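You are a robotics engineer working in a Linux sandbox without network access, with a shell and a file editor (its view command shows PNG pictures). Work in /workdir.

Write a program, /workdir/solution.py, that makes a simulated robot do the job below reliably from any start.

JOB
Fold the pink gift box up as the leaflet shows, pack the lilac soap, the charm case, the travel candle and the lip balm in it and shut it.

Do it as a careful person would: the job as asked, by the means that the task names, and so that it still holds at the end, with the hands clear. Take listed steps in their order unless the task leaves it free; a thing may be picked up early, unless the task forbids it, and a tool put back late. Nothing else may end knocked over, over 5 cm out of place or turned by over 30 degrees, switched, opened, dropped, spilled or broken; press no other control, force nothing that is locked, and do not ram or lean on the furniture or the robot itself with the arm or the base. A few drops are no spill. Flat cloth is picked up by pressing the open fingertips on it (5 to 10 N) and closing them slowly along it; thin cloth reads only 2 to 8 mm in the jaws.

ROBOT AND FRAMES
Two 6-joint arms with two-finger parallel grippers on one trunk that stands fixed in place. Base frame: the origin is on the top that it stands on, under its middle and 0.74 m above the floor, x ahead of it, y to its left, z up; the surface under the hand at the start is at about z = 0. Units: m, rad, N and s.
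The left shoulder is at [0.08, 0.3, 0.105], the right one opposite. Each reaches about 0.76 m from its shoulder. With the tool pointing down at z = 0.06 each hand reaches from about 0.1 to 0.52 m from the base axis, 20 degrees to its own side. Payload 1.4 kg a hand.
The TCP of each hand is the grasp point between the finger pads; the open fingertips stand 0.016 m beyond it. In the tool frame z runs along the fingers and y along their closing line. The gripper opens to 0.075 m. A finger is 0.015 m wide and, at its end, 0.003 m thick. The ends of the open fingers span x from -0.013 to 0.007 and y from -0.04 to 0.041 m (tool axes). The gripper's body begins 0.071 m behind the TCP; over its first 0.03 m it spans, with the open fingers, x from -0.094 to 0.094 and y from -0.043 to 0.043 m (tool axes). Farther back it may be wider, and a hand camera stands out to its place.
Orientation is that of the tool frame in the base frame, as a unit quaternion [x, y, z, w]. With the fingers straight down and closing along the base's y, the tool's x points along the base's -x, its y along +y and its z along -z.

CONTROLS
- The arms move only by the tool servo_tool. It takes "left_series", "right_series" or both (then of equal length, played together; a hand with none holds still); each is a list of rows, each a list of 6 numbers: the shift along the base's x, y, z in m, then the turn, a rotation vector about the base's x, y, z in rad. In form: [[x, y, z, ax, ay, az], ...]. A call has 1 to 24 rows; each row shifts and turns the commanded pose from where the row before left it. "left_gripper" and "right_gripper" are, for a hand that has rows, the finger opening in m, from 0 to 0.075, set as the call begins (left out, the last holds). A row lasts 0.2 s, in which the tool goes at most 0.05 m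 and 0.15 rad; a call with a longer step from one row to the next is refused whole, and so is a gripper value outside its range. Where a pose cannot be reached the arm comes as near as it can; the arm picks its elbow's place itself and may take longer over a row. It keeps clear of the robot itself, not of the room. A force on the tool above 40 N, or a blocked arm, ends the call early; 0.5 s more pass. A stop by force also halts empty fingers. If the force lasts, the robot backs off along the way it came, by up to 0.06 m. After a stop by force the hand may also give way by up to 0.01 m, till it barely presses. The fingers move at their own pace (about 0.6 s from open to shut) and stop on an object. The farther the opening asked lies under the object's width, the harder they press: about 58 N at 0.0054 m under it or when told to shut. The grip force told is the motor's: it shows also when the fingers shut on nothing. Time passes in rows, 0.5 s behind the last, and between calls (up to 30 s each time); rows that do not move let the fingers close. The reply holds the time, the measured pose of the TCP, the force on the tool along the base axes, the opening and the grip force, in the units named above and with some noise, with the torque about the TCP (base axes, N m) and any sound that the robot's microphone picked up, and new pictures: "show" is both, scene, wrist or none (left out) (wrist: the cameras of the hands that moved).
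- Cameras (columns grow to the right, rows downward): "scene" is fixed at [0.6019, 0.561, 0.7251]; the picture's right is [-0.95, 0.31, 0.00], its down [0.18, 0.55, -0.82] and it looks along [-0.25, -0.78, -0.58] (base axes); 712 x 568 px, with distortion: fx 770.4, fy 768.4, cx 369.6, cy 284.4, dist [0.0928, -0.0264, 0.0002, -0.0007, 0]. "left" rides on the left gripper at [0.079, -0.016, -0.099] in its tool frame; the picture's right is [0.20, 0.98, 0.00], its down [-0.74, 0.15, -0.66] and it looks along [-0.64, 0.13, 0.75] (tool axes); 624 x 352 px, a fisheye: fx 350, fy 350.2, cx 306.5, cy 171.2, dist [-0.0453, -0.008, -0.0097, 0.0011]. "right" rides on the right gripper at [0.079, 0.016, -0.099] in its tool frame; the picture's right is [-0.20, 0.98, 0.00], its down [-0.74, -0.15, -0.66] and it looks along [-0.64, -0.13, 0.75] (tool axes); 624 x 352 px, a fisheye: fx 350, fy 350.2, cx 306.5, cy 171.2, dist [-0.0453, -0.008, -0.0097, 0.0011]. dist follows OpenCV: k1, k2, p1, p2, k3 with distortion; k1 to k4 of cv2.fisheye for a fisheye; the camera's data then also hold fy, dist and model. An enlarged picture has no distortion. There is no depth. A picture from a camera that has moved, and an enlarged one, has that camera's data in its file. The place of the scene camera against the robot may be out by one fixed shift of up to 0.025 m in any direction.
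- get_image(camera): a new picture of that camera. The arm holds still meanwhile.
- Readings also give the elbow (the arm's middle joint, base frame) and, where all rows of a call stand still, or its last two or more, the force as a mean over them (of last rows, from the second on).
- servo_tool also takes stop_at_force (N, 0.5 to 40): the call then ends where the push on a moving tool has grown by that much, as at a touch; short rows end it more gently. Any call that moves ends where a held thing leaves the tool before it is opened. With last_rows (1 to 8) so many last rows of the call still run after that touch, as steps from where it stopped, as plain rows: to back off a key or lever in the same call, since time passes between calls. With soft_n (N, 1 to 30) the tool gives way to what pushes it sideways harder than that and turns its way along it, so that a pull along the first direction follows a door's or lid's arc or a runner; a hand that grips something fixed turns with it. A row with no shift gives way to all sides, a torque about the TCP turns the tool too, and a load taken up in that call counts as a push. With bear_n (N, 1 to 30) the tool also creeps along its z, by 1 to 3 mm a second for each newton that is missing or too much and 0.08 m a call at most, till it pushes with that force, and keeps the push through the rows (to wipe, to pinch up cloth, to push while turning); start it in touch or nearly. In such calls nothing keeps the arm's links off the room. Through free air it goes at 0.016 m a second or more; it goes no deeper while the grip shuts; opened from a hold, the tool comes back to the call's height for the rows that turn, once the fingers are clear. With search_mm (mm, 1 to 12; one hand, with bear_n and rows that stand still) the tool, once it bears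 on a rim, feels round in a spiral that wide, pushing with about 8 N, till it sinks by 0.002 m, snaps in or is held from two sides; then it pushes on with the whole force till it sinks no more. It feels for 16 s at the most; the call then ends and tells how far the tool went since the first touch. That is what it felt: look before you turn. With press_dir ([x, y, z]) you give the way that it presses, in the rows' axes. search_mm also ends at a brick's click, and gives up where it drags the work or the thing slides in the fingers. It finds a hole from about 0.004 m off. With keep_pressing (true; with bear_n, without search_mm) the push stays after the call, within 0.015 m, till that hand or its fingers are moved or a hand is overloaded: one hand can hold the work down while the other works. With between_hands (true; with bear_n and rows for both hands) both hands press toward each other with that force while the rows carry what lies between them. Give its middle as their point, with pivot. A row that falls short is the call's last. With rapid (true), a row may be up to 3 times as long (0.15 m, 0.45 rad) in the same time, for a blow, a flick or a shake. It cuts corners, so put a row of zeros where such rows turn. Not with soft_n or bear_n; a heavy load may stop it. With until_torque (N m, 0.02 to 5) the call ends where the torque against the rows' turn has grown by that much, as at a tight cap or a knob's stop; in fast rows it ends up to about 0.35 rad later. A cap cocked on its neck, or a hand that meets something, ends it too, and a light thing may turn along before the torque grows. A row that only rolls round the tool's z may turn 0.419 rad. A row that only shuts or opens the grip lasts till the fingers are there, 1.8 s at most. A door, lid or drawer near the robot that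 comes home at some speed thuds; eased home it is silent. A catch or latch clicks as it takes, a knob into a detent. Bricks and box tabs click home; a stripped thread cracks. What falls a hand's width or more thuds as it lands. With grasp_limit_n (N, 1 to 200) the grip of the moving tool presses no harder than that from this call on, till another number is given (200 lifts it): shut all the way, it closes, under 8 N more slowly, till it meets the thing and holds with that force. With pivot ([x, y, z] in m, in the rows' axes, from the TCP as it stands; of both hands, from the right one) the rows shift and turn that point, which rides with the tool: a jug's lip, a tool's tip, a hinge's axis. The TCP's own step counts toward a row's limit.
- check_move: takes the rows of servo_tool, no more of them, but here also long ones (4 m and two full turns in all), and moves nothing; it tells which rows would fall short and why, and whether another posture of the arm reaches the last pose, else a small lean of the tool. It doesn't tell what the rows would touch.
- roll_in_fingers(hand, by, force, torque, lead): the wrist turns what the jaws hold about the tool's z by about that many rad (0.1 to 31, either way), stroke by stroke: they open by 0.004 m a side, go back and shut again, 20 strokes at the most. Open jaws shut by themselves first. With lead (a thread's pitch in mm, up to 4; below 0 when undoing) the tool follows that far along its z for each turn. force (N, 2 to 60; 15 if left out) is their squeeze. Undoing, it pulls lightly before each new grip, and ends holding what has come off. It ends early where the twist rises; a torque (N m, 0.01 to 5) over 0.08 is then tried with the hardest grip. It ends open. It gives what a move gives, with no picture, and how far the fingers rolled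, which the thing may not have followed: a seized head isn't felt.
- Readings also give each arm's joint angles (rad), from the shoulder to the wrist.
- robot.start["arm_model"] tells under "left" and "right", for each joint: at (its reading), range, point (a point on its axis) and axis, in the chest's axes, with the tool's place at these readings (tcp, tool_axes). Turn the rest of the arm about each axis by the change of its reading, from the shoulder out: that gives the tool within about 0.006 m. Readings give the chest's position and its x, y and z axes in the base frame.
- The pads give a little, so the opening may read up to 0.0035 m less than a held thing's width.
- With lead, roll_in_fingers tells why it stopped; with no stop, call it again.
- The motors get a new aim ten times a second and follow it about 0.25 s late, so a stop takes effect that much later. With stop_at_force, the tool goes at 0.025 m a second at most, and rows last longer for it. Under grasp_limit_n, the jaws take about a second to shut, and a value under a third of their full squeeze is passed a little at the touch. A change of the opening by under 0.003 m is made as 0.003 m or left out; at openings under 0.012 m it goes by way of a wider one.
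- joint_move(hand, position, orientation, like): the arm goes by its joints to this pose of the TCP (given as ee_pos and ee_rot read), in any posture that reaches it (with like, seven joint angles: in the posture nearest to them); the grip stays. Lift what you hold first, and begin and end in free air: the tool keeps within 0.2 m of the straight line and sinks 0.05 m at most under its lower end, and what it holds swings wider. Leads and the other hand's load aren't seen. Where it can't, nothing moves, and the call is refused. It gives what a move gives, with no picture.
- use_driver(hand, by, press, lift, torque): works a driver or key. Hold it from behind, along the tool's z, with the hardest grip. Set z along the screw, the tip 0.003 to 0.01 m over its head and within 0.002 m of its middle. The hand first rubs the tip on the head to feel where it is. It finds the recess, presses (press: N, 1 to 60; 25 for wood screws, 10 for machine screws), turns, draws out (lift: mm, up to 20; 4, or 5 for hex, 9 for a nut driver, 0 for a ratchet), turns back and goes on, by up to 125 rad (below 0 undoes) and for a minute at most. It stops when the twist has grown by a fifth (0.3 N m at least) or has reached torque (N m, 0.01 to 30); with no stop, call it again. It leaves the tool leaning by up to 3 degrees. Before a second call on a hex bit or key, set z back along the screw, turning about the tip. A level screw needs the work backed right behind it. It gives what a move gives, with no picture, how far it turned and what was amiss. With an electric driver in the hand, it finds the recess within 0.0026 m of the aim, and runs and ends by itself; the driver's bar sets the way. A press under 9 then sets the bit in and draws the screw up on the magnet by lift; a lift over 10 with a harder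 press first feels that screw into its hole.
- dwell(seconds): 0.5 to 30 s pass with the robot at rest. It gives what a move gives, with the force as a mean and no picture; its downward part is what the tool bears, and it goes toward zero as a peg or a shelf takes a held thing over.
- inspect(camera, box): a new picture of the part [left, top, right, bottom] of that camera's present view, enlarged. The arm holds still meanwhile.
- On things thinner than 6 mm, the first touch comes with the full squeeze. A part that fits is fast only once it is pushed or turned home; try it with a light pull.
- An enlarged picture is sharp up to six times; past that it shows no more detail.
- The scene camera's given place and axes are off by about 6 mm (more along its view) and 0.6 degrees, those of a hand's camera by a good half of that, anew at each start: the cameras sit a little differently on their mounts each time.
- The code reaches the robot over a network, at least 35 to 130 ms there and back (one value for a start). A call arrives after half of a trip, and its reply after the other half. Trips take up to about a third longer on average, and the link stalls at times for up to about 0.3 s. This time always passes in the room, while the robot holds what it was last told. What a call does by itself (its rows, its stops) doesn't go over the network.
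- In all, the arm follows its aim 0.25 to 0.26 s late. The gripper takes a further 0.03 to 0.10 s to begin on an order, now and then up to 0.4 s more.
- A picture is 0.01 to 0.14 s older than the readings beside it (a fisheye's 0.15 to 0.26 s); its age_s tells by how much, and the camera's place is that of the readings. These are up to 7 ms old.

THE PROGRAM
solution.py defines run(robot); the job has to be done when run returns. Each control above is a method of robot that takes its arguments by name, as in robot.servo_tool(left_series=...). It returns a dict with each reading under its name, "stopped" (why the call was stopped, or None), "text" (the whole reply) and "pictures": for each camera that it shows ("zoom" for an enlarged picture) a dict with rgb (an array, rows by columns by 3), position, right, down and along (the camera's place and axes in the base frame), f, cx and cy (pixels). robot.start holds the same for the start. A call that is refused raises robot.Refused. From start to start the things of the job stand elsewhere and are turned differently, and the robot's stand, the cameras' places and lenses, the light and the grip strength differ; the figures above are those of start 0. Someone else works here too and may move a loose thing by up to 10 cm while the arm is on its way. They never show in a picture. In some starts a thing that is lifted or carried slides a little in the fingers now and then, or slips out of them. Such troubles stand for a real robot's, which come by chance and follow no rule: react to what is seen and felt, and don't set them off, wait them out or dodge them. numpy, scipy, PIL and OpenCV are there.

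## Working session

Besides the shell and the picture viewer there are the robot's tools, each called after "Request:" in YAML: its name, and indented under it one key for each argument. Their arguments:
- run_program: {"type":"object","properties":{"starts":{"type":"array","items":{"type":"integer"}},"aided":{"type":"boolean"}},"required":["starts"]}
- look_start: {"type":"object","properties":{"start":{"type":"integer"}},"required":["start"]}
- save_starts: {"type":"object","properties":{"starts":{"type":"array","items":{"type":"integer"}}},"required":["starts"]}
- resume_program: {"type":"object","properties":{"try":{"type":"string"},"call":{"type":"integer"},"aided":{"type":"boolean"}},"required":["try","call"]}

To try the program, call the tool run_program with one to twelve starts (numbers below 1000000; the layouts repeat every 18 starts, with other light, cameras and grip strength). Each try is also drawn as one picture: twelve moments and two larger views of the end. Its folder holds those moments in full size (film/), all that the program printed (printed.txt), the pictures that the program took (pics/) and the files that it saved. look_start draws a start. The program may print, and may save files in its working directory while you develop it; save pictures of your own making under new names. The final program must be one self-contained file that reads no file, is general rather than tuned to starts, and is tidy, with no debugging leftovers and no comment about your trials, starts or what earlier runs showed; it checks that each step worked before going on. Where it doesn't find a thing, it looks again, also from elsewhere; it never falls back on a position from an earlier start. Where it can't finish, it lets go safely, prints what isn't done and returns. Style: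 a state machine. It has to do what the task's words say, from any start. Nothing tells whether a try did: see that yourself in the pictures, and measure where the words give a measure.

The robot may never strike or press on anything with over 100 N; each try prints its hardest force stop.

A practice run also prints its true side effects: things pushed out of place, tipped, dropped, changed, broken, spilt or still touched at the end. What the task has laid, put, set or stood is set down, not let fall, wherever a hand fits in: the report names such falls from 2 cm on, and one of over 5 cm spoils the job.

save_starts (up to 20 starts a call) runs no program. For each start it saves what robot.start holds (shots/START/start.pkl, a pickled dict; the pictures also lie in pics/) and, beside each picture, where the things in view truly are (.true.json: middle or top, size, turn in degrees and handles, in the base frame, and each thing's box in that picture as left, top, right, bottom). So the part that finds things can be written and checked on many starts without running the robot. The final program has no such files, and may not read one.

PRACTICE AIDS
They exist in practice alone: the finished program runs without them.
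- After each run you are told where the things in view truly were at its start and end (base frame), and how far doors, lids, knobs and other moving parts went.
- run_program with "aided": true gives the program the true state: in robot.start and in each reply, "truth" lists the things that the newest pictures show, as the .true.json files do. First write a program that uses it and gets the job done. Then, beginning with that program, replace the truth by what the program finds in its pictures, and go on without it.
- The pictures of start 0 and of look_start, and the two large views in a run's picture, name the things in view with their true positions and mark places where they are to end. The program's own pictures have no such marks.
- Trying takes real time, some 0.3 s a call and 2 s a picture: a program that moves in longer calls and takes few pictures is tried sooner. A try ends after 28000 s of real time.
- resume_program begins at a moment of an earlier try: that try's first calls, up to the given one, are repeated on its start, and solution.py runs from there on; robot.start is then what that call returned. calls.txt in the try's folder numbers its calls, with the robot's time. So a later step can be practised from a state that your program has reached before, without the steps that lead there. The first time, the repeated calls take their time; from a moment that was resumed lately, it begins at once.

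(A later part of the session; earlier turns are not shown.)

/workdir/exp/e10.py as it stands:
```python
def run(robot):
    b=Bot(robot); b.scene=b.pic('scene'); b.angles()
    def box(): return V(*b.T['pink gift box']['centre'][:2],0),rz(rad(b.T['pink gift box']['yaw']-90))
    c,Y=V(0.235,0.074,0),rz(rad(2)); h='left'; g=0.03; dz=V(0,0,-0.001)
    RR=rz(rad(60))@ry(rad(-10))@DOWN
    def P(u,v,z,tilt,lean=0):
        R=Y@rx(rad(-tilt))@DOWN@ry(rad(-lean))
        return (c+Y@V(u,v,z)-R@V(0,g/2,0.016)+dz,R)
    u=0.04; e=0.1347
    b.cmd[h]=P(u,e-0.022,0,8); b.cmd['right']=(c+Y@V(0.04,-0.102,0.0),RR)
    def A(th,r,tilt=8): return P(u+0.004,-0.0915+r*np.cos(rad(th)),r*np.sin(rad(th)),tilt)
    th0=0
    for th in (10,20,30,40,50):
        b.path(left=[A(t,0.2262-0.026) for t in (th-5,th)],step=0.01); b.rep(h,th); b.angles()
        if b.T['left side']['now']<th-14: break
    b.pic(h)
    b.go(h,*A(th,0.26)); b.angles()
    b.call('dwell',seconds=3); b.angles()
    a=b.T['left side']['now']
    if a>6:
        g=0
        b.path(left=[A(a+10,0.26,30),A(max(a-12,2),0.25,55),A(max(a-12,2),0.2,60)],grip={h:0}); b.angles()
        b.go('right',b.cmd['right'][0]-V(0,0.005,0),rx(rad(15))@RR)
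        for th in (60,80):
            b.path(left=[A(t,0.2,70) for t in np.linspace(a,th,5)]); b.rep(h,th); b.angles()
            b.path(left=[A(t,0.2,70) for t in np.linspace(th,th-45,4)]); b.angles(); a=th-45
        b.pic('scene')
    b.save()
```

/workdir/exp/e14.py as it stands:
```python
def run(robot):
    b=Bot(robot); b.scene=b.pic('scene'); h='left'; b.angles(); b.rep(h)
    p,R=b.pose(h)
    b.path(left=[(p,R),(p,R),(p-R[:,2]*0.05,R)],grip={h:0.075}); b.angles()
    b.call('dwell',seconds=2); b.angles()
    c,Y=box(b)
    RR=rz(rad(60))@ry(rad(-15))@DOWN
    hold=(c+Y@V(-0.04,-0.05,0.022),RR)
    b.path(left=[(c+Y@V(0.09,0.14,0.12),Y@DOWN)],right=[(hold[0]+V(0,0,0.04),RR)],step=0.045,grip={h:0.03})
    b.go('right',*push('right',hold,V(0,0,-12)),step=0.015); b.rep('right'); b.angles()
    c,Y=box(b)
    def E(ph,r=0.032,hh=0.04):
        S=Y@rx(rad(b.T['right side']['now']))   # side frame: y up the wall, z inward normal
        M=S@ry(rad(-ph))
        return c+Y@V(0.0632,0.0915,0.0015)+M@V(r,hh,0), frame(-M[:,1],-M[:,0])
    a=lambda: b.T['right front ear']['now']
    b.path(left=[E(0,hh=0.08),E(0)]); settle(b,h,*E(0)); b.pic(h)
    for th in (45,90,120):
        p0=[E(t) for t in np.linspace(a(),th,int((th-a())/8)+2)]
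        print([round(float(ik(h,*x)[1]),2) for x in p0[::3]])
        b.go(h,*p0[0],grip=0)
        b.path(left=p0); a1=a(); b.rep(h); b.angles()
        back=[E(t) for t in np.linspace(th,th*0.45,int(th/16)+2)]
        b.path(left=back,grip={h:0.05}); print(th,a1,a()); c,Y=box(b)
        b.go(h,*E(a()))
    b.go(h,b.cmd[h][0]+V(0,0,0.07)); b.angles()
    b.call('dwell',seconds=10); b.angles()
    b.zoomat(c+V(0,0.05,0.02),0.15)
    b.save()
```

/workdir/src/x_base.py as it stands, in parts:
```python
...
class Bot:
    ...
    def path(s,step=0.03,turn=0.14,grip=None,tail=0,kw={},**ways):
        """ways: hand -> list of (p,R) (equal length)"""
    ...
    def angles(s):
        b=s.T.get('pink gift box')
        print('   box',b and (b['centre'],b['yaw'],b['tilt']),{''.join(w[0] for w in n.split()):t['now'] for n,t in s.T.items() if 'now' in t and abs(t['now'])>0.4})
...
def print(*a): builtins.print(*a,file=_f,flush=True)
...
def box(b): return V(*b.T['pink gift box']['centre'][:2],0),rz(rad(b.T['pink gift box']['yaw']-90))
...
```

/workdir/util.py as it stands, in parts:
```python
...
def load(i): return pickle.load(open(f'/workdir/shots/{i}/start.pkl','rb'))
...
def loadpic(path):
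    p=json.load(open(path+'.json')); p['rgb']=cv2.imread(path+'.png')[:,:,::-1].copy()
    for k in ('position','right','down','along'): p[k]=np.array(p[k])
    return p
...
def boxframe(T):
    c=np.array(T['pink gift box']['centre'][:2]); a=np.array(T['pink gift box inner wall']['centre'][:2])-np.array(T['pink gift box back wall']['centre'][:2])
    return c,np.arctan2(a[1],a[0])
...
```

View /workdir/tmp/a.png

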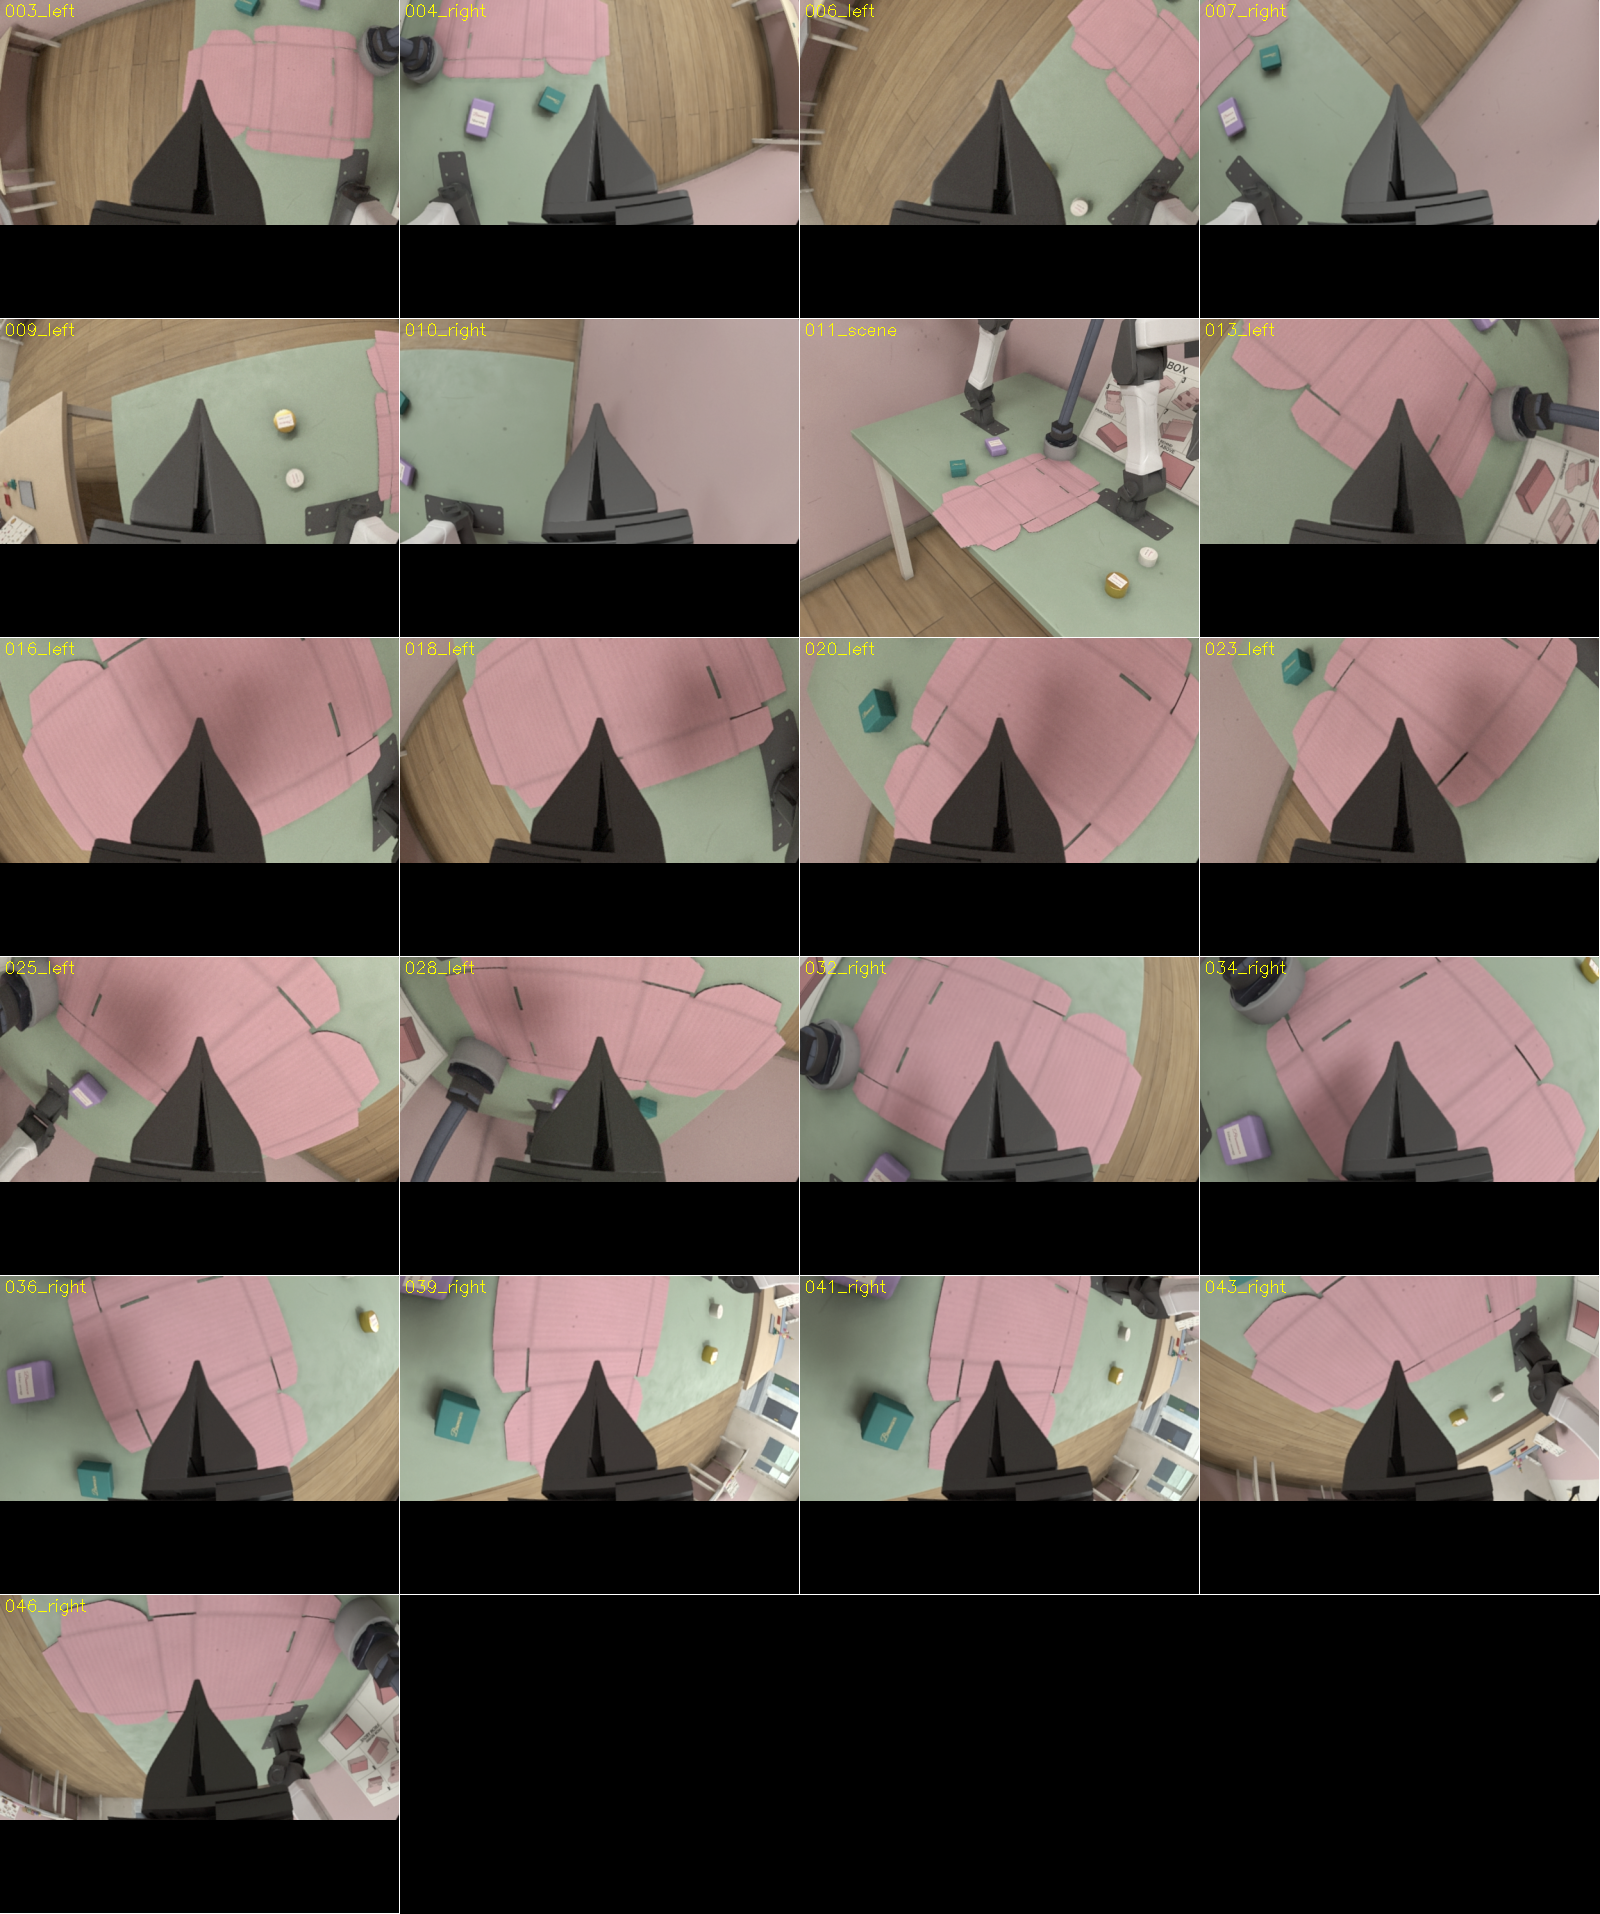

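```bash
cd /workdir
cat > src/a_geom.py <<'E'
import numpy as np
import cv2
from scipy.spatial.transform import Rotation

# ---------------------------------------------------------------- geometry

rad, deg = np.radians, np.degrees


def vec(*values):
    return np.array(values, float)


def unit(v):
    return np.asarray(v, float) / np.linalg.norm(v)


def turn(rotvec):
    return cv2.Rodrigues(np.asarray(rotvec, float))[0]


def rotvec(matrix):
    return Rotation.from_matrix(matrix).as_rotvec()


def wrap(degrees):
    return (degrees + 180.0) % 360.0 - 180.0


X, Y, Z = np.eye(3)


def about(axis, degrees):
    return turn(axis * rad(degrees))


def tool_axes(along, camera_side):
    """Tool orientation with the fingers along one direction and the camera toward another."""
    z = unit(along)
    x = unit(camera_side - z * (z @ camera_side))
    return np.stack([x, np.cross(z, x), z], 1)


# ---------------------------------------------------------------- arm model

HANDS = {"left": 1, "right": -1}
JOINT_RANGE = np.array([[-2.58, 2.58], [-1.536, 2.059], [0.035, 3.054],
                        [-1.536, 1.536], [-1.536, 1.536], [-2.059, 2.059]])
JOINT_STIFFNESS = vec(80, 80, 80, 10, 10, 10)
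FLANGE = np.array([[0, 0, 1], [0, 1, 0], [-1, 0, 0.0]])
TIP = 0.016


def shoulder(hand):
    return vec(0.06, 0.3 * HANDS[hand], 0.105)


def forward(hand, q):
    """Tool position, tool axes and Jacobian for six joint angles."""
    links = [(Z, (0.02, 0, 0)), (Y, (0, 0, 0.264)), (Y, (0.245, 0, 0.06)),
             (Y, (0.074, 0, 0)), (Z, (0, 0, 0)), (X, (0.1663, 0, -0.044))]
    p, axes, joints = shoulder(hand), np.eye(3), []
    for (axis, link), angle in zip(links, q - vec(0, 0, np.pi / 2, 0, 0, 0)):
        joints.append((p, axes @ axis))
        axes = axes @ turn(axis * angle)
        p = p + axes @ link
    points, spins = (np.array(a) for a in zip(*joints))
    return p, axes @ FLANGE, np.hstack([np.cross(spins, p - points), spins]).T


def inverse(hand, p, axes):
    """Joint angles for a tool pose, and their margin to the limits (below 0: out of reach)."""
    w = p - 0.044 * axes[:, 0] - 0.1663 * axes[:, 2] - shoulder(hand)
    swing = np.arctan2(w[1], w[0])
    m = turn(-swing * Z) @ axes @ FLANGE.T
    pitch = (np.arctan2(-m[2, 0], m[0, 0]) + 1.5) % (2 * np.pi) - 1.5
    r = np.hypot(w[0], w[1]) - 0.02 - 0.074 * np.cos(pitch)
    z = w[2] + 0.074 * np.sin(pitch)
    upper, fore, span = 0.264, np.hypot(0.245, 0.06), np.hypot(r, z)
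    bend = np.arccos(np.clip((span**2 - upper**2 - fore**2) / (2 * upper * fore), -1, 1))
    lift = np.arctan2(r, z) - np.arctan2(fore * np.sin(bend), upper + fore * np.cos(bend))
    elbow = bend + np.arctan2(0.06, 0.245)
    q = vec(swing, lift, elbow, pitch - lift - elbow + np.pi / 2,
            np.arcsin(np.clip(m[1, 0], -1, 1)), np.arctan2(-m[1, 2], m[1, 1]))
    slack = min(np.min(q - JOINT_RANGE[:, 0]), np.min(JOINT_RANGE[:, 1] - q))
    return q, min(slack, 5 * (upper + fore - 0.005 - span))


E
cat > src/b_box.py <<'E'
# ---------------------------------------------------------------- box model
# Box frame: origin in the middle of the base, x toward the front wall, z up.
# "+" and "-" name the panels on its +y and -y side. Outlines are in mm, flat.

CARD = 0.003


class Panel:
    """A convex piece of card that hinges on its parent; `cuts` are its free edges."""

    def __init__(self, parent, hinge, outward, outline, cuts):
        self.parent = parent
        self.hinge = vec(*hinge, 0) / 1000
        self.outward = vec(*outward, 0)
        self.axis = np.cross(self.outward, Z)
        self.outline = np.array([(u, v, 0) for u, v in outline]) / 1000
        steps = np.roll(self.outline, -1, 0) - self.outline
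        self.normals = np.cross(steps, Z) / np.linalg.norm(steps, axis=1)[:, None]
        self.normals *= np.sign(self.normals[0] @ (self.outline[0] - self.outline.mean(0)))
        self.samples = np.zeros((0, 2, 3))
        for i in cuts:
            count = max(1, int(np.linalg.norm(steps[i]) / 0.005))
            spots = [(self.outline[i] + steps[i] * (k + 0.5) / count, self.normals[i])
                     for k in range(count)]
            self.samples = np.concatenate([self.samples, spots])


def across(near, far, near_half, far_half):
    return [(near, -near_half), (near, near_half), (far, far_half), (far, -far_half)]


def make_panels():
    panels = {
        "base": Panel(None, (0, 0), (1, 0), across(-66.6, 66.7, 91.5, 91.5), []),
        "front": Panel("base", (66.7, 0), (1, 0), across(66.7, 109.7, 92, 92), [1, 3]),
        "top": Panel("front", (109.7, 0), (1, 0), across(109.7, 116.4, 88, 88), []),
        "inner": Panel("top", (116.4, 0), (1, 0), across(116.4, 156.8, 88, 85), [1, 2, 3]),
        "back": Panel("base", (-66.6, 0), (-1, 0), across(-66.6, -109.3, 91, 91), [1, 3]),
        "lid": Panel("back", (-109.3, 0), (-1, 0), across(-109.3, -232.3, 87, 87), []),
        "tuck": Panel("lid", (-232.3, 0), (-1, 0), across(-232.3, -267, 82, 70), [1, 2, 3]),
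    }
    for s, tag in ((1, "+"), (-1, "-")):
        shapes = {
            "side": ("base", (0, 91.5), (0, 1),
                     [(-63.2, 91.5), (63.2, 91.5), (63.2, 134.7), (-63.2, 134.7)], [2]),
            "front ear": ("side" + tag, (63.2, 91.5), (1, 0),
                          [(63.2, 133.5), (63.2, 94), (117.5, 94), (117.5, 123), (97, 133.5)],
                          [1, 2, 3, 4]),
            "back ear": ("side" + tag, (-63.2, 91.5), (-1, 0),
                         [(-63.2, 133.5), (-63.2, 94), (-112, 94), (-112, 123), (-94, 133.5)],
                         [1, 2, 3, 4]),
            "wing": ("lid", (-183, 87), (0, 1),
                     [(-227, 87), (-115, 87), (-119, 96), (-129, 106), (-141, 115),
                      (-155, 121), (-213, 121)], [1, 2, 3, 4, 5, 6]),
        }
        for name, (parent, hinge, outward, outline, cuts) in shapes.items():
            panels[name + tag] = Panel(parent, (hinge[0], s * hinge[1]),
                                       (outward[0], s * outward[1]),
                                       [(u, s * v) for u, v in outline], cuts)
    return panels


PANELS = make_panels()


class Box:
    """Where the box lies and how far each crease is folded (degrees)."""

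    def __init__(self, position, axes, angles=None):
        self.position, self.axes = np.array(position, float), axes
        self.angles = {**dict.fromkeys(PANELS, 0.0), **(angles or {})}

    @property
    def heading(self):
        return deg(np.arctan2(self.axes[1, 0], self.axes[0, 0]))

    def folded(self, angles):
        return Box(self.position, self.axes, {**self.angles, **angles})

    def placed(self, x, y, heading, lift=0.0):
        return Box((x, y, CARD / 2 + lift), about(Z, heading), self.angles)

    def at(self, u, v, w=0.0):
        return self.position + self.axes @ vec(u, v, w)

    def frames(self):
        """For each panel, the turn and shift that take its flat outline into the room."""
        frames = {}
        for name, panel in PANELS.items():
            axes, shift = frames.get(panel.parent, (self.axes, self.position))
            fold = about(panel.axis, self.angles[name])
            frames[name] = axes @ fold, shift + axes @ (panel.hinge - fold @ panel.hinge)
        return frames

    def flap(self, name):
        """A panel's hinge point, its hinge axis, its outward direction and its inside normal."""
        axes, shift = self.frames()[name]
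        panel = PANELS[name]
        return shift + axes @ panel.hinge, axes @ panel.axis, axes @ panel.outward, axes[:, 2]

    def rim(self):
        """Points on all cut edges, with the outward direction and the panel's normal at each."""
        parts = []
        for name, (axes, shift) in self.frames().items():
            spots = PANELS[name].samples @ axes.T
            parts.append(np.stack([spots[:, 0] + shift, spots[:, 1],
                                   np.broadcast_to(axes[:, 2], spots[:, 0].shape)]))
        return np.concatenate(parts, 1)

    def hides(self, eye, points):
        """Which of the points lie behind some panel as seen from the eye."""
        hidden = np.zeros(len(points), bool)
        for name, (axes, shift) in self.frames().items():
            panel = PANELS[name]
            start, ends = (eye - shift) @ axes, (points - shift) @ axes
            crossing = ends[:, 2] * np.sign(start[2]) < -CARD / 4
            share = start[2] / np.where(crossing, start[2] - ends[:, 2], 1.0)
            hits = start + share[:, None] * (ends - start)
            outside = hits @ panel.normals.T - np.sum(panel.outline * panel.normals, 1)
            hidden |= crossing & (outside.max(1) < CARD / 2)
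        return hidden


RIM_OWNER = np.concatenate([[name] * len(p.samples) for name, p in PANELS.items()])


E
cat > src/c_view.py <<'E'
# ---------------------------------------------------------------- pictures

TABLE_TINT = vec(0.93, 1.0, 0.86)


class View:
    """A picture with its camera, and the colour classes that the searches use."""

    def __init__(self, picture, balance=None):
        self.lens = picture
        self.eye = np.array(picture["position"], float)
        self.axes = np.array([picture["right"], picture["down"], picture["along"]], float).T
        rgb = cv2.GaussianBlur(np.asarray(picture["rgb"], np.float32), (0, 0), 0.8) + 2
        self.height, self.width = rgb.shape[:2]
        ratio = rgb / rgb[..., 1:2]
        green = ((ratio[..., 0] < 0.99) & (ratio[..., 0] > 0.8) & (ratio[..., 2] < 0.97)
                 & (rgb[..., 1] > 70))
        self.balance = np.ones(3) if balance is None else balance
        if green.mean() > 0.05:
            self.balance = TABLE_TINT / np.median(ratio[green], 0)
        self.rgb = rgb * self.balance.astype(np.float32)
        r, g, b = np.moveaxis(self.rgb, 2, 0)
        self.light = (r + g + b) / 3
        self.red, self.blue = np.log(r / g), np.log(b / g)
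        self.pink = self.red - np.abs(self.blue - 0.02)
        self.blush = r - g - np.abs(b - 1.02 * g)

    def project(self, points):
        x, y, z = np.moveaxis((points - self.eye) @ self.axes, -1, 0)
        model, k = self.lens.get("model"), self.lens.get("dist")
        if model == "fisheye":
            r = np.hypot(x, y) + 1e-9
            t = np.minimum(np.arctan2(r, z), 1.35)
            scale = t * np.polyval([k[3], k[2], k[1], k[0], 1], t * t) / r
            x, y = x * scale, y * scale
        else:
            x, y = x / np.maximum(z, 1e-3), y / np.maximum(z, 1e-3)
            if model:
                r2 = np.minimum(x * x + y * y, 1.0)
                scale = np.polyval([k[4], k[1], k[0], 1], r2)
                x, y = (x * scale + 2 * k[2] * x * y + k[3] * (r2 + 2 * x * x),
                        y * scale + 2 * k[3] * x * y + k[2] * (r2 + 2 * y * y))
        return np.stack([self.lens["f"] * x + self.lens["cx"],
                         self.lens.get("fy", self.lens["f"]) * y + self.lens["cy"]], -1)

    def inside(self, pixels, border=2):
        return np.all((pixels > border) & (pixels < vec(self.width, self.height) - 1 - border), -1)

    @staticmethod
    def read(image, pixels):
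        return cv2.remap(image, pixels.astype(np.float32), None, cv2.INTER_LINEAR)

    def match_rim(self, box, reach):
        """Pairs the box's cut edges with the ends of pink found within `reach` pixels of them.

        Gives the rim indices, the side of the card that faces the camera, the edges' normals
        and the pixels found, and then the indices of all rim points that ought to show.
        """
        points, outward, normal = box.rim()
        sight = self.eye - points
        facing = np.sum(sight * normal, 1) / np.linalg.norm(sight, axis=1)
        face = np.sign(facing)[:, None] * CARD / 2
        near = points + face * normal
        pixels = self.project(near)
        along = self.project(near + 0.001 * np.cross(outward, normal)) - pixels
        out = along[:, ::-1] * (1, -1) / (np.linalg.norm(along, axis=1)[:, None] + 1e-9)
        spread = np.sum((self.project(near + 0.001 * outward) - pixels) * out, 1)
        out *= np.sign(spread)[:, None]
        cut = np.sum((self.project(points - face * normal) - pixels) * out, 1)
        due = np.flatnonzero(self.inside(pixels, 5) & (np.abs(facing) > 0.12)
                             & ~box.hides(self.eye, near))
        if not len(due):
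            return due, face[due], out[due], pixels[due], due
        pixels, out, cut = pixels[due, None], out[due, None], cut[due, None, None]
        steps = np.arange(-reach, reach + 0.1, 0.5 if reach < 12 else 1.0)
        line = pixels + out * steps[None, :, None]
        before, beyond = line - 2.5 * out, line + (3 + np.maximum(cut, 0)) * out
        fall = self.read(self.blush, line - out) - self.read(self.blush, line + out)
        ground = self.read(self.pink, beyond)
        good = ((self.read(self.pink, before) > 0.17)
                & (fall > 0.22 * self.read(self.blush, before))
                & (fall >= np.roll(fall, 1, 1)) & (fall > np.roll(fall, -1, 1))
                & ((ground < -0.07) | ((ground > 0.17) & (cut[..., 0] > 1)))
                & (self.read(self.light, beyond) > 0.5 * self.read(self.light, before))
                & self.inside(before) & self.inside(beyond))
        good[:, [0, -1]] = False
        rows = np.flatnonzero(good.any(1))
        best = np.argmin(np.where(good, np.abs(steps), np.inf), 1)[rows]
        low, mid, high = (fall[rows, best + k] for k in (-1, 0, 1))
        shift = (steps[1] - steps[0]) * 0.5 * (low - high) / (low - 2 * mid + high)
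        out = out[rows, 0]
        return due[rows], face[due[rows]], out, line[rows, best] + shift[:, None] * out, due

    def rim_error(self, box, match):
        index, face, out, found, _ = match
        points, _, normal = box.rim()
        return np.sum((self.project(points[index] + face * normal[index]) - found) * out, 1)


E
cat > dev.py <<'E'
import glob,json,pickle,sys,copy
for f in ('a_geom','b_box','c_view'): exec(open(f'/workdir/src/{f}.py').read())
from util import loadpic
np.set_printoptions(precision=4,suppress=True,linewidth=190)
NAMES={'front wall':'front','wall top':'top','inner wall':'inner','back wall':'back','lid':'lid','lid flap':'tuck'}
for a,t in (('right','+'),('left','-')): NAMES.update({a+' side':'side'+t,a+' front ear':'front ear'+t,a+' back ear':'back ear'+t,a+' lid wing':'wing'+t})
def truebox(things):
    T={t['name'].replace('pink gift box ',''):t for t in things}; t=T['pink gift box']
    yaw=t['yaw']-90; c=np.array(t['centre']); c[2]=max(0.0015,c[2]-0.0005)
    A=[];B=[]
    for n,uv in (('front wall',(66.7,0)),('back wall',(-66.6,0)),('right side',(0,91.5)),('left side',(0,-91.5))):
        if n in T: A.append(complex(*uv)); B.append(complex(*T[n]['pivot'][:2]))
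    if len(A)>=3: A=np.array(A);B=np.array(B); yaw=deg(np.angle(np.sum((B-B.mean())*np.conj(A-A.mean()))))
    return Box(c,about(Z,yaw),{NAMES[n]:x['now'] for n,x in T.items() if n in NAMES})
def draw(view,box,match=None,s=2):
    im=cv2.resize(np.ascontiguousarray(np.asarray(view.lens['rgb'])[:,:,::-1]),None,fx=s,fy=s,interpolation=cv2.INTER_CUBIC)
    for n,(A,sh) in box.frames().items():
        o=PANELS[n].outline; P=np.concatenate([np.linspace(a,b,25) for a,b in zip(o,np.roll(o,-1,0))])@A.T+sh
        P=P+A[:,2]*CARD/2*np.sign((view.eye-sh)@A[:,2])
        for p in view.project(P)[~box.hides(view.eye,P)]: cv2.circle(im,(int((p[0]+.5)*s),int((p[1]+.5)*s)),1,(255,255,0),-1)
    if match is not None:
        for p in match[3]: cv2.circle(im,(int((p[0]+.5)*s),int((p[1]+.5)*s)),1,(0,0,255),-1)
    return im
def sheet(ims,cols,W=None,f='/workdir/tmp/a.png'):
    W=W or ims[0].shape[1]; ims=[cv2.resize(a,(W,a.shape[0]*W//a.shape[1]),interpolation=cv2.INTER_AREA) for a in ims]; H=max(len(a) for a in ims)
    ims=[np.pad(a,((0,H-len(a)+2),(0,2),(0,0))) for a in ims]
    while len(ims)%cols: ims.append(ims[0]*0)
    cv2.imwrite(f,np.vstack([np.hstack(ims[k:k+cols]) for k in range(0,len(ims),cols)]))
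E
cat > tmp/t3.py <<'E'
import sys; sys.path.insert(0,'/workdir')
exec(open('/workdir/dev.py').read())
def fit(view,box0):
    x=np.zeros(6); sig=vec(.02,.02,.02,.1,.1,.1); piv=view.eye
    mk=lambda x: Box(piv+turn(x[3:])@(box0.position-piv)+x[:3],turn(x[3:])@box0.axes,box0.angles)
    for reach in (40,30,20,12,8,5,3,3):
        m=view.match_rim(mk(x),reach); e=view.rim_error(mk(x),m)
        J=np.array([(view.rim_error(mk(x+d*1e-4),m)-e)/1e-4 for d in np.eye(6)]).T; dx=np.zeros(6)
        for it in range(6):
            w=1/(1+((e+J@dx)/(reach/5))**2)
            dx=np.linalg.solve(J.T@(J*w[:,None])+np.diag(sig**-2),-J.T@(w*e)-x/sig**2)
        x+=dx
    return mk(x),m,e+J@dx
D={};ims=[]
for st in (21,33,34):
    r=f'/workdir/runs/022_start{st}'; log=pickle.load(open(r+'/log.pkl','rb'))
    tb=truebox(json.load(open(f'/workdir/shots/{st%18}/pics/000_scene.true.json'))['things'])
    files=[f[:-4] for f in sorted(glob.glob(r+'/pics/*.png')) if '/000_' not in f]; k=0; D[st]=[]
    for n,name,kw,rep,cmd in log:
        if 'left_ee_pos' in rep: last=rep
        if name!='get_image': continue
        h=kw['camera']; v=View(loadpic(files[k])); k+=1
        if h=='scene': continue
        b,m,e=fit(v,tb)
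        if len(e)<90: continue
        p=np.array(last[h+'_ee_pos']); R=Rotation.from_quat(last[h+'_ee_rot']).as_matrix(); q=inverse(h,p,R)[0]
        dR=tb.axes@b.axes.T; pt=dR@(p-b.position)+tb.position
        print(st,h[0],len(e),round(float(np.median(abs(e))),2),'q',q.round(1),'dp',((pt-p)*1e3).round(1),'dR',deg(rotvec(dR)).round(1),'tool',deg(R.T@rotvec(dR)).round(1),(R.T@(pt-p)*1e3).round(1))
        D[st].append((h,files[k-1],p,R,q,b.position,b.axes,m,tb.position,tb.axes))
        if st==34: ims.append(draw(v,b,m))
pickle.dump(D,open('/workdir/tmp/D.pkl','wb')); sheet(ims[2:14:3],2,800)
E
time python3 tmp/t3.py
```

```text
21 l 182 0.2 q [-0.1 -0.3  1.5  1.4 -0.7 -1.6] dp [-6.2  7.2 -4.3] dR [-0.4 -0.2 -0.3] tool [0.2 0.5 0.2] [-5.3  8.2 -3.7]
21 r 100 0.24 q [ 0.1 -0.3  1.5  1.5  0.7  1.6] dp [ -1.8  -7.4 -10.7] dR [ 0.5  1.3 -2.8] tool [-0.8 -0.8  2.9] [-10.8  -7.4   1.8]
21 l 166 0.22 q [ 0.6 -0.3  1.6  1.4 -0.7 -1.6] dp [-5.2  2.9 -4.9] dR [-1.6 -0.2 -0.6] tool [-0.4  1.5 -0.6] [-6.   4.7 -1.1]
21 l 131 0.3 q [-0.2 -0.   2.1  1.2 -0.5 -1.9] dp [-1.6  2.3  1. ] dR [-0.   0.2 -0.4] tool [-0.3 -0.1  0.3] [-2.1  1.5 -1.6]
21 l 135 0.22 q [ 0.2 -0.4  2.4  1.3 -0.8 -1.9] dp [-3.3  0.1  0.8] dR [-0.6 -0.4 -0.3] tool [-0.3  0.6  0.5] [-1.3  3.1 -0.7]
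21 l 100 0.39 q [-0.7  0.1  1.8  1.3 -0.3  0.5] dp [ 2.8 -1.3 -0.5] dR [ 0.2 -0.1  0.1] tool [-0.2  0.1 -0.1] [-2.3  2.2 -0.1]
21 l 142 0.32 q [-0.5 -0.2  2.1  1.3 -0.4  1.3] dp [ 0.6 -3.8  0.1] dR [-0.2  0.5 -0.4] tool [ 0.6 -0.3  0.2] [-3.5  1.3  1. ]
21 l 136 0.33 q [-0.4 -0.3  2.3  1.1 -0.3  1.4] dp [ 0.5 -3.8 -0.4] dR [-0.2  0.9 -0.7] tool [ 1.  -0.5  0.3] [-3.1  1.5  1.7]
21 l 139 0.18 q [-0.8 -0.3  2.2  1.3 -0.   1.6] dp [-2.2  0.2 -2.3] dR [-0.   0.8  0.2] tool [ 0.5 -0.7 -0.2] [-1.6 -1.3  2.5]
21 l 119 0.14 q [-1.  -0.2  2.2  1.1 -0.1  1.8] dp [-4.   4.8 -2.7] dR [ 0.7  0.6 -0.1] tool [ 0.9 -0.4 -0. ] [-2.1 -6.1  2. ]
21 r 112 0.28 q [0.8 0.1 2.  0.7 0.7 1.9] dp [ 1.8  3.1 -8.9] dR [-3.2  0.4 -2.8] tool [-0.2 -3.1  2.9] [-5.3  1.3  8. ]
21 r 124 0.19 q [0.8 0.4 1.7 0.9 1.  1.5] dp [-1.8  0.9 -9.3] dR [-3.3  0.2 -2.2] tool [ 0.1 -2.5  3.1] [-6.2 -2.5  6.7]
21 r 118 0.3 q [0.6 0.5 1.6 1.2 1.1 1.5] dp [ -2.8   3.3 -10.2] dR [-3.2  0.6 -0.2] tool [ 0.8 -2.3  2.3] [-6.8  0.6  8.7]
21 r 108 0.26 q [0.9 0.4 1.7 0.8 0.7 0.9] dp [-3.1 -0.4 -7.9] dR [-3.1  0.2 -2.5] tool [ 1.9 -1.4  3.2] [ 0.1 -4.7  7.1]
21 r 110 0.24 q [0.8 0.5 1.4 1.4 0.7 0.9] dp [ -2.8  -2.5 -11.6] dR [-2.2 -0.2 -1.3] tool [ 1.2 -1.1  2. ] [-3.7 -6.7  9.5]
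21 r 110 0.24 q [0.7 0.2 1.7 1.1 0.7 0.3] dp [-7.6 -0.1 -3.9] dR [-3.3  0.7 -1.9] tool [2.6 0.3 2.9] [ 6.6 -0.4  5.4]
21 r 183 0.27 q [ 0.9  0.2  1.6  1.2  0.2 -0.8] dp [-2.8 -8.  -6.6] dR [-2.5 -0.5 -3. ] tool [0.9 2.3 3. ] [8.9 3.6 4.8]
33 l 211 0.27 q [-0.1 -0.3  1.5  1.4 -0.7 -1.6] dp [-9.1  1.9 -5. ] dR [ 1.3 -2.5 -3.3] tool [-0.5  0.2  4.3] [-0.6 10.5 -0.7]
33 r 122 0.25 q [ 0.1 -0.3  1.5  1.4  0.7  1.6] dp [-3.1 -2.4 -3.2] dR [-0.1  1.6 -3.2] tool [-0.5 -1.4  3.2] [-2.4 -4.5 -0.4]
33 l 133 0.23 q [ 0.6 -0.4  1.5  1.5 -0.7 -1.6] dp [-8.6 -6.2 -3.5] dR [ 1.4 -1.2 -3.5] tool [-0.7  1.2  3.7] [ 1.6 11.  -1.3]
33 l 95 0.24 q [ 1.3 -0.4  1.5  1.5 -0.7 -1.6] dp [  1.7   0.8 -18.5] dR [-1.4  0.4 -3.7] tool [-3.2  1.8  1.6] [-9.7  7.7 13.9]
33 l 132 0.31 q [ 0.2 -0.4  2.4  1.3 -0.8 -1.9] dp [-4.6 -6.1  6.7] dR [-0.1 -3.4 -3.1] tool [-0.1  0.2  4.6] [ 5.2  8.7 -0.2]
33 l 122 0.24 q [-0.5  0.1  2.1  1.  -0.4 -1.3] dp [-1.9  4.7 -0.8] dR [ 0.2 -0.5 -4.2] tool [-1.6 -0.2  3.9] [-2.3  4.6 -0.5]
33 l 103 0.28 q [-0.5  0.2  2.   1.1 -0.7 -0.7] dp [-2.8  6.8 -2.1] dR [-2.  -2.2 -3.7] tool [0.  0.5 4.7] [ 0.7  7.6 -1.1]
33 l 108 0.27 q [-0.7  0.2  1.8  1.3 -0.3  0.5] dp [3.9 2.5 1.6] dR [ 0.4 -0.5 -4. ] tool [-0.5  1.4  3.8] [ 0.8  3.8 -2.9]
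33 l 158 0.33 q [-0.9 -0.2  2.2  1.1 -0.1  0.7] dp [ 6.7  3.4 -1.1] dR [ 1.4  0.6 -4.5] tool [1.1 1.5 4.4] [3.9 6.5 0.5]
33 l 179 0.32 q [-0.5 -0.2  2.1  1.3 -0.4  1.3] dp [ 4.2 -0.9 -0.7] dR [-0.3 -0.8 -4.3] tool [0.6 0.5 4.3] [-0.   4.3  0.1]
33 l 132 0.22 q [-1.  -0.2  2.1  1.1 -0.1  1.8] dp [ 2.3  0.6 -1.9] dR [ 1.2 -0.3 -4.5] tool [ 1.4 -0.   4.4] [ 2.5 -0.1  1.7]
33 r 110 0.39 q [0.9 0.5 1.3 1.3 0.5 1.7] dp [-0.7 -2.6 -9.3] dR [-2.7 -0.6 -3.1] tool [-0.2 -2.4  3.3] [-5.6 -2.6  7.5]
33 r 179 0.3 q [0.6 0.5 1.6 1.2 1.1 1.5] dp [-2.2  0.4 -7.3] dR [-3.4  0.9 -1.3] tool [ 0.1 -2.1  3. ] [-5.7 -0.9  5. ]
33 r 93 0.33 q [0.6 0.2 2.1 0.7 0.7 1.1] dp [ 2.7 -1.5 -7.6] dR [-2.8  1.1 -2.5] tool [ 1.4 -1.4  3.4] [-6.3 -3.2  4.2]
33 r 98 0.19 q [0.9 0.4 1.7 0.8 0.7 0.9] dp [ 0.1  1.4 -7.3] dR [-4.3  0.3 -2.8] tool [ 3.  -1.6  3.9] [-2.8 -2.8  6.3]
33 r 119 0.27 q [0.8 0.5 1.4 1.4 0.7 0.9] dp [-6.  -3.9 -9.5] dR [-1.9 -0.7 -2.4] tool [ 0.4 -1.8  2.5] [ 0.2 -7.9  8.9]
33 r 151 0.37 q [ 0.9  0.2  1.6  1.2  0.2 -0.8] dp [-2.9 -6.3 -6.5] dR [-2.2 -0.8 -3.6] tool [1.4 2.1 3.5] [7.3 3.4 5. ]
34 l 189 0.29 q [-0.1 -0.4  1.6  1.4 -0.7 -1.6] dp [ 4.1  3.3 -5.6] dR [-1.3 -2.7 -1.4] tool [1.7 1.6 2.3] [-7.1 -0.6  2.8]
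34 r 114 0.21 q [ 0.1 -0.3  1.5  1.4  0.7  1.6] dp [1.  2.3 6.3] dR [ 0.4  0.5 -0.6] tool [-0.1  0.1  0.9] [ 4.8  4.1 -2.4]
34 l 129 0.23 q [ 0.6 -0.3  1.6  1.5 -0.7 -1.6] dp [ 2.1  4.3 -5.9] dR [ 0.6 -2.8 -1.9] tool [1.3 1.8 2.5] [-6.4 -0.9  4. ]
34 l 104 0.17 q [ 1.3 -0.3  1.5  1.5 -0.7 -1.6] dp [ 3.3  8.5 -8. ] dR [ 1.8 -1.5 -2.1] tool [0.7 1.8 2.5] [-6.5 -4.3  9.2]
34 l 106 0.31 q [ 0.2 -0.4  2.4  1.3 -0.8 -1.9] dp [-2.1 -1.3 -4.5] dR [-1.3 -4.1 -0.5] tool [1.3 2.4 3.3] [-3.2  0.6  4. ]
34 l 125 0.2 q [-0.5  0.1  2.1  1.  -0.4 -1.3] dp [ 1.4 -0.7 -7.7] dR [-2.3 -1.6 -0.9] tool [2.1 0.8 1.9] [-3.6 -1.   6.9]
34 l 111 0.23 q [-0.2 -0.2  2.2  1.1 -0.6 -1.1] dp [ 4.1 -1.9 -6.1] dR [-1.9 -2.  -1.5] tool [1.8 0.8 2.4] [-4.  -2.3  6. ]
34 l 118 0.18 q [-0.4  0.2  2.   1.1 -0.7 -0.7] dp [ 2.7 -5.6 -7.7] dR [-1.9 -2.2 -0.4] tool [ 1.7 -1.   2.3] [-5.7 -2.4  7.7]
34 l 103 0.3 q [-0.1  0.3  1.9  1.4 -0.8 -0.3] dp [ -0.   -2.1 -11.7] dR [-2.9 -3.4 -0.3] tool [ 2.6 -1.1  3.5] [-6.4  4.1  9.1]
34 l 102 0.15 q [-0.7  0.2  1.8  1.3 -0.3  0.5] dp [  2.6  -9.7 -10.1] dR [-2.2 -1.1 -1.2] tool [-0.1 -1.9  1.9] [-9.9  1.9 10.1]
34 l 143 0.25 q [-0.5 -0.2  2.1  1.3 -0.4  1.3] dp [  0.1 -13.   -5.1] dR [-1.5 -2.1 -1.5] tool [-1.7 -0.9  2.3] [-10.4   3.2   8.8]
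34 r 131 0.26 q [0.8 0.1 2.  0.7 0.7 1.9] dp [ 0.4 -1.3  2.2] dR [-0.   0.9 -0.8] tool [-0.1  0.2  1.2] [ 0.6  0.2 -2.5]
34 r 118 0.22 q [0.8 0.6 1.7 1.1 0.9 1.1] dp [-1.8 -1.6 -0.1] dR [-0.3 -0.2 -0.5] tool [-0.3 -0.4  0.4] [ 0.5 -2.3  0.5]
34 r 126 0.25 q [0.8 0.5 1.4 1.4 0.7 0.9] dp [-4.3 -4.1 -2. ] dR [ 0.4 -0.3 -1.3] tool [-1.1 -0.6  0.7] [ 2.5 -5.4  2.1]
34 r 125 0.28 q [0.7 0.2 1.7 1.1 0.7 0.3] dp [-3.2 -1.2  2. ] dR [-1.4  0.7 -0.3] tool [0.9 0.7 1.1] [ 3.6  1.4 -1.2]
34 r 121 0.23 q [0.6 0.2 1.8 1.2 0.7 0.1] dp [-1.7 -2.6  0.6] dR [-0.7  0.1 -0.4] tool [0.5 0.1 0.6] [ 2.9 -0.9 -1.1]
34 r 147 0.23 q [ 0.9  0.3  1.4  1.2  0.3 -0.3] dp [-1.3 -4.7 -4.7] dR [ 0.  -0.1 -1.2] tool [ 0.4 -0.4  1.1] [ 5.9 -1.4  3. ]
34 r 173 0.21 q [ 0.9  0.2  1.6  1.2  0.2 -0.8] dp [ 0.7 -3.6 -2.4] dR [ 0.  -0.2 -1.4] tool [ 0.6 -0.1  1.3] [ 4.2 -0.2  1.3]
real	0m4.717s
user	0m4.645s
sys	0m0.151s
```

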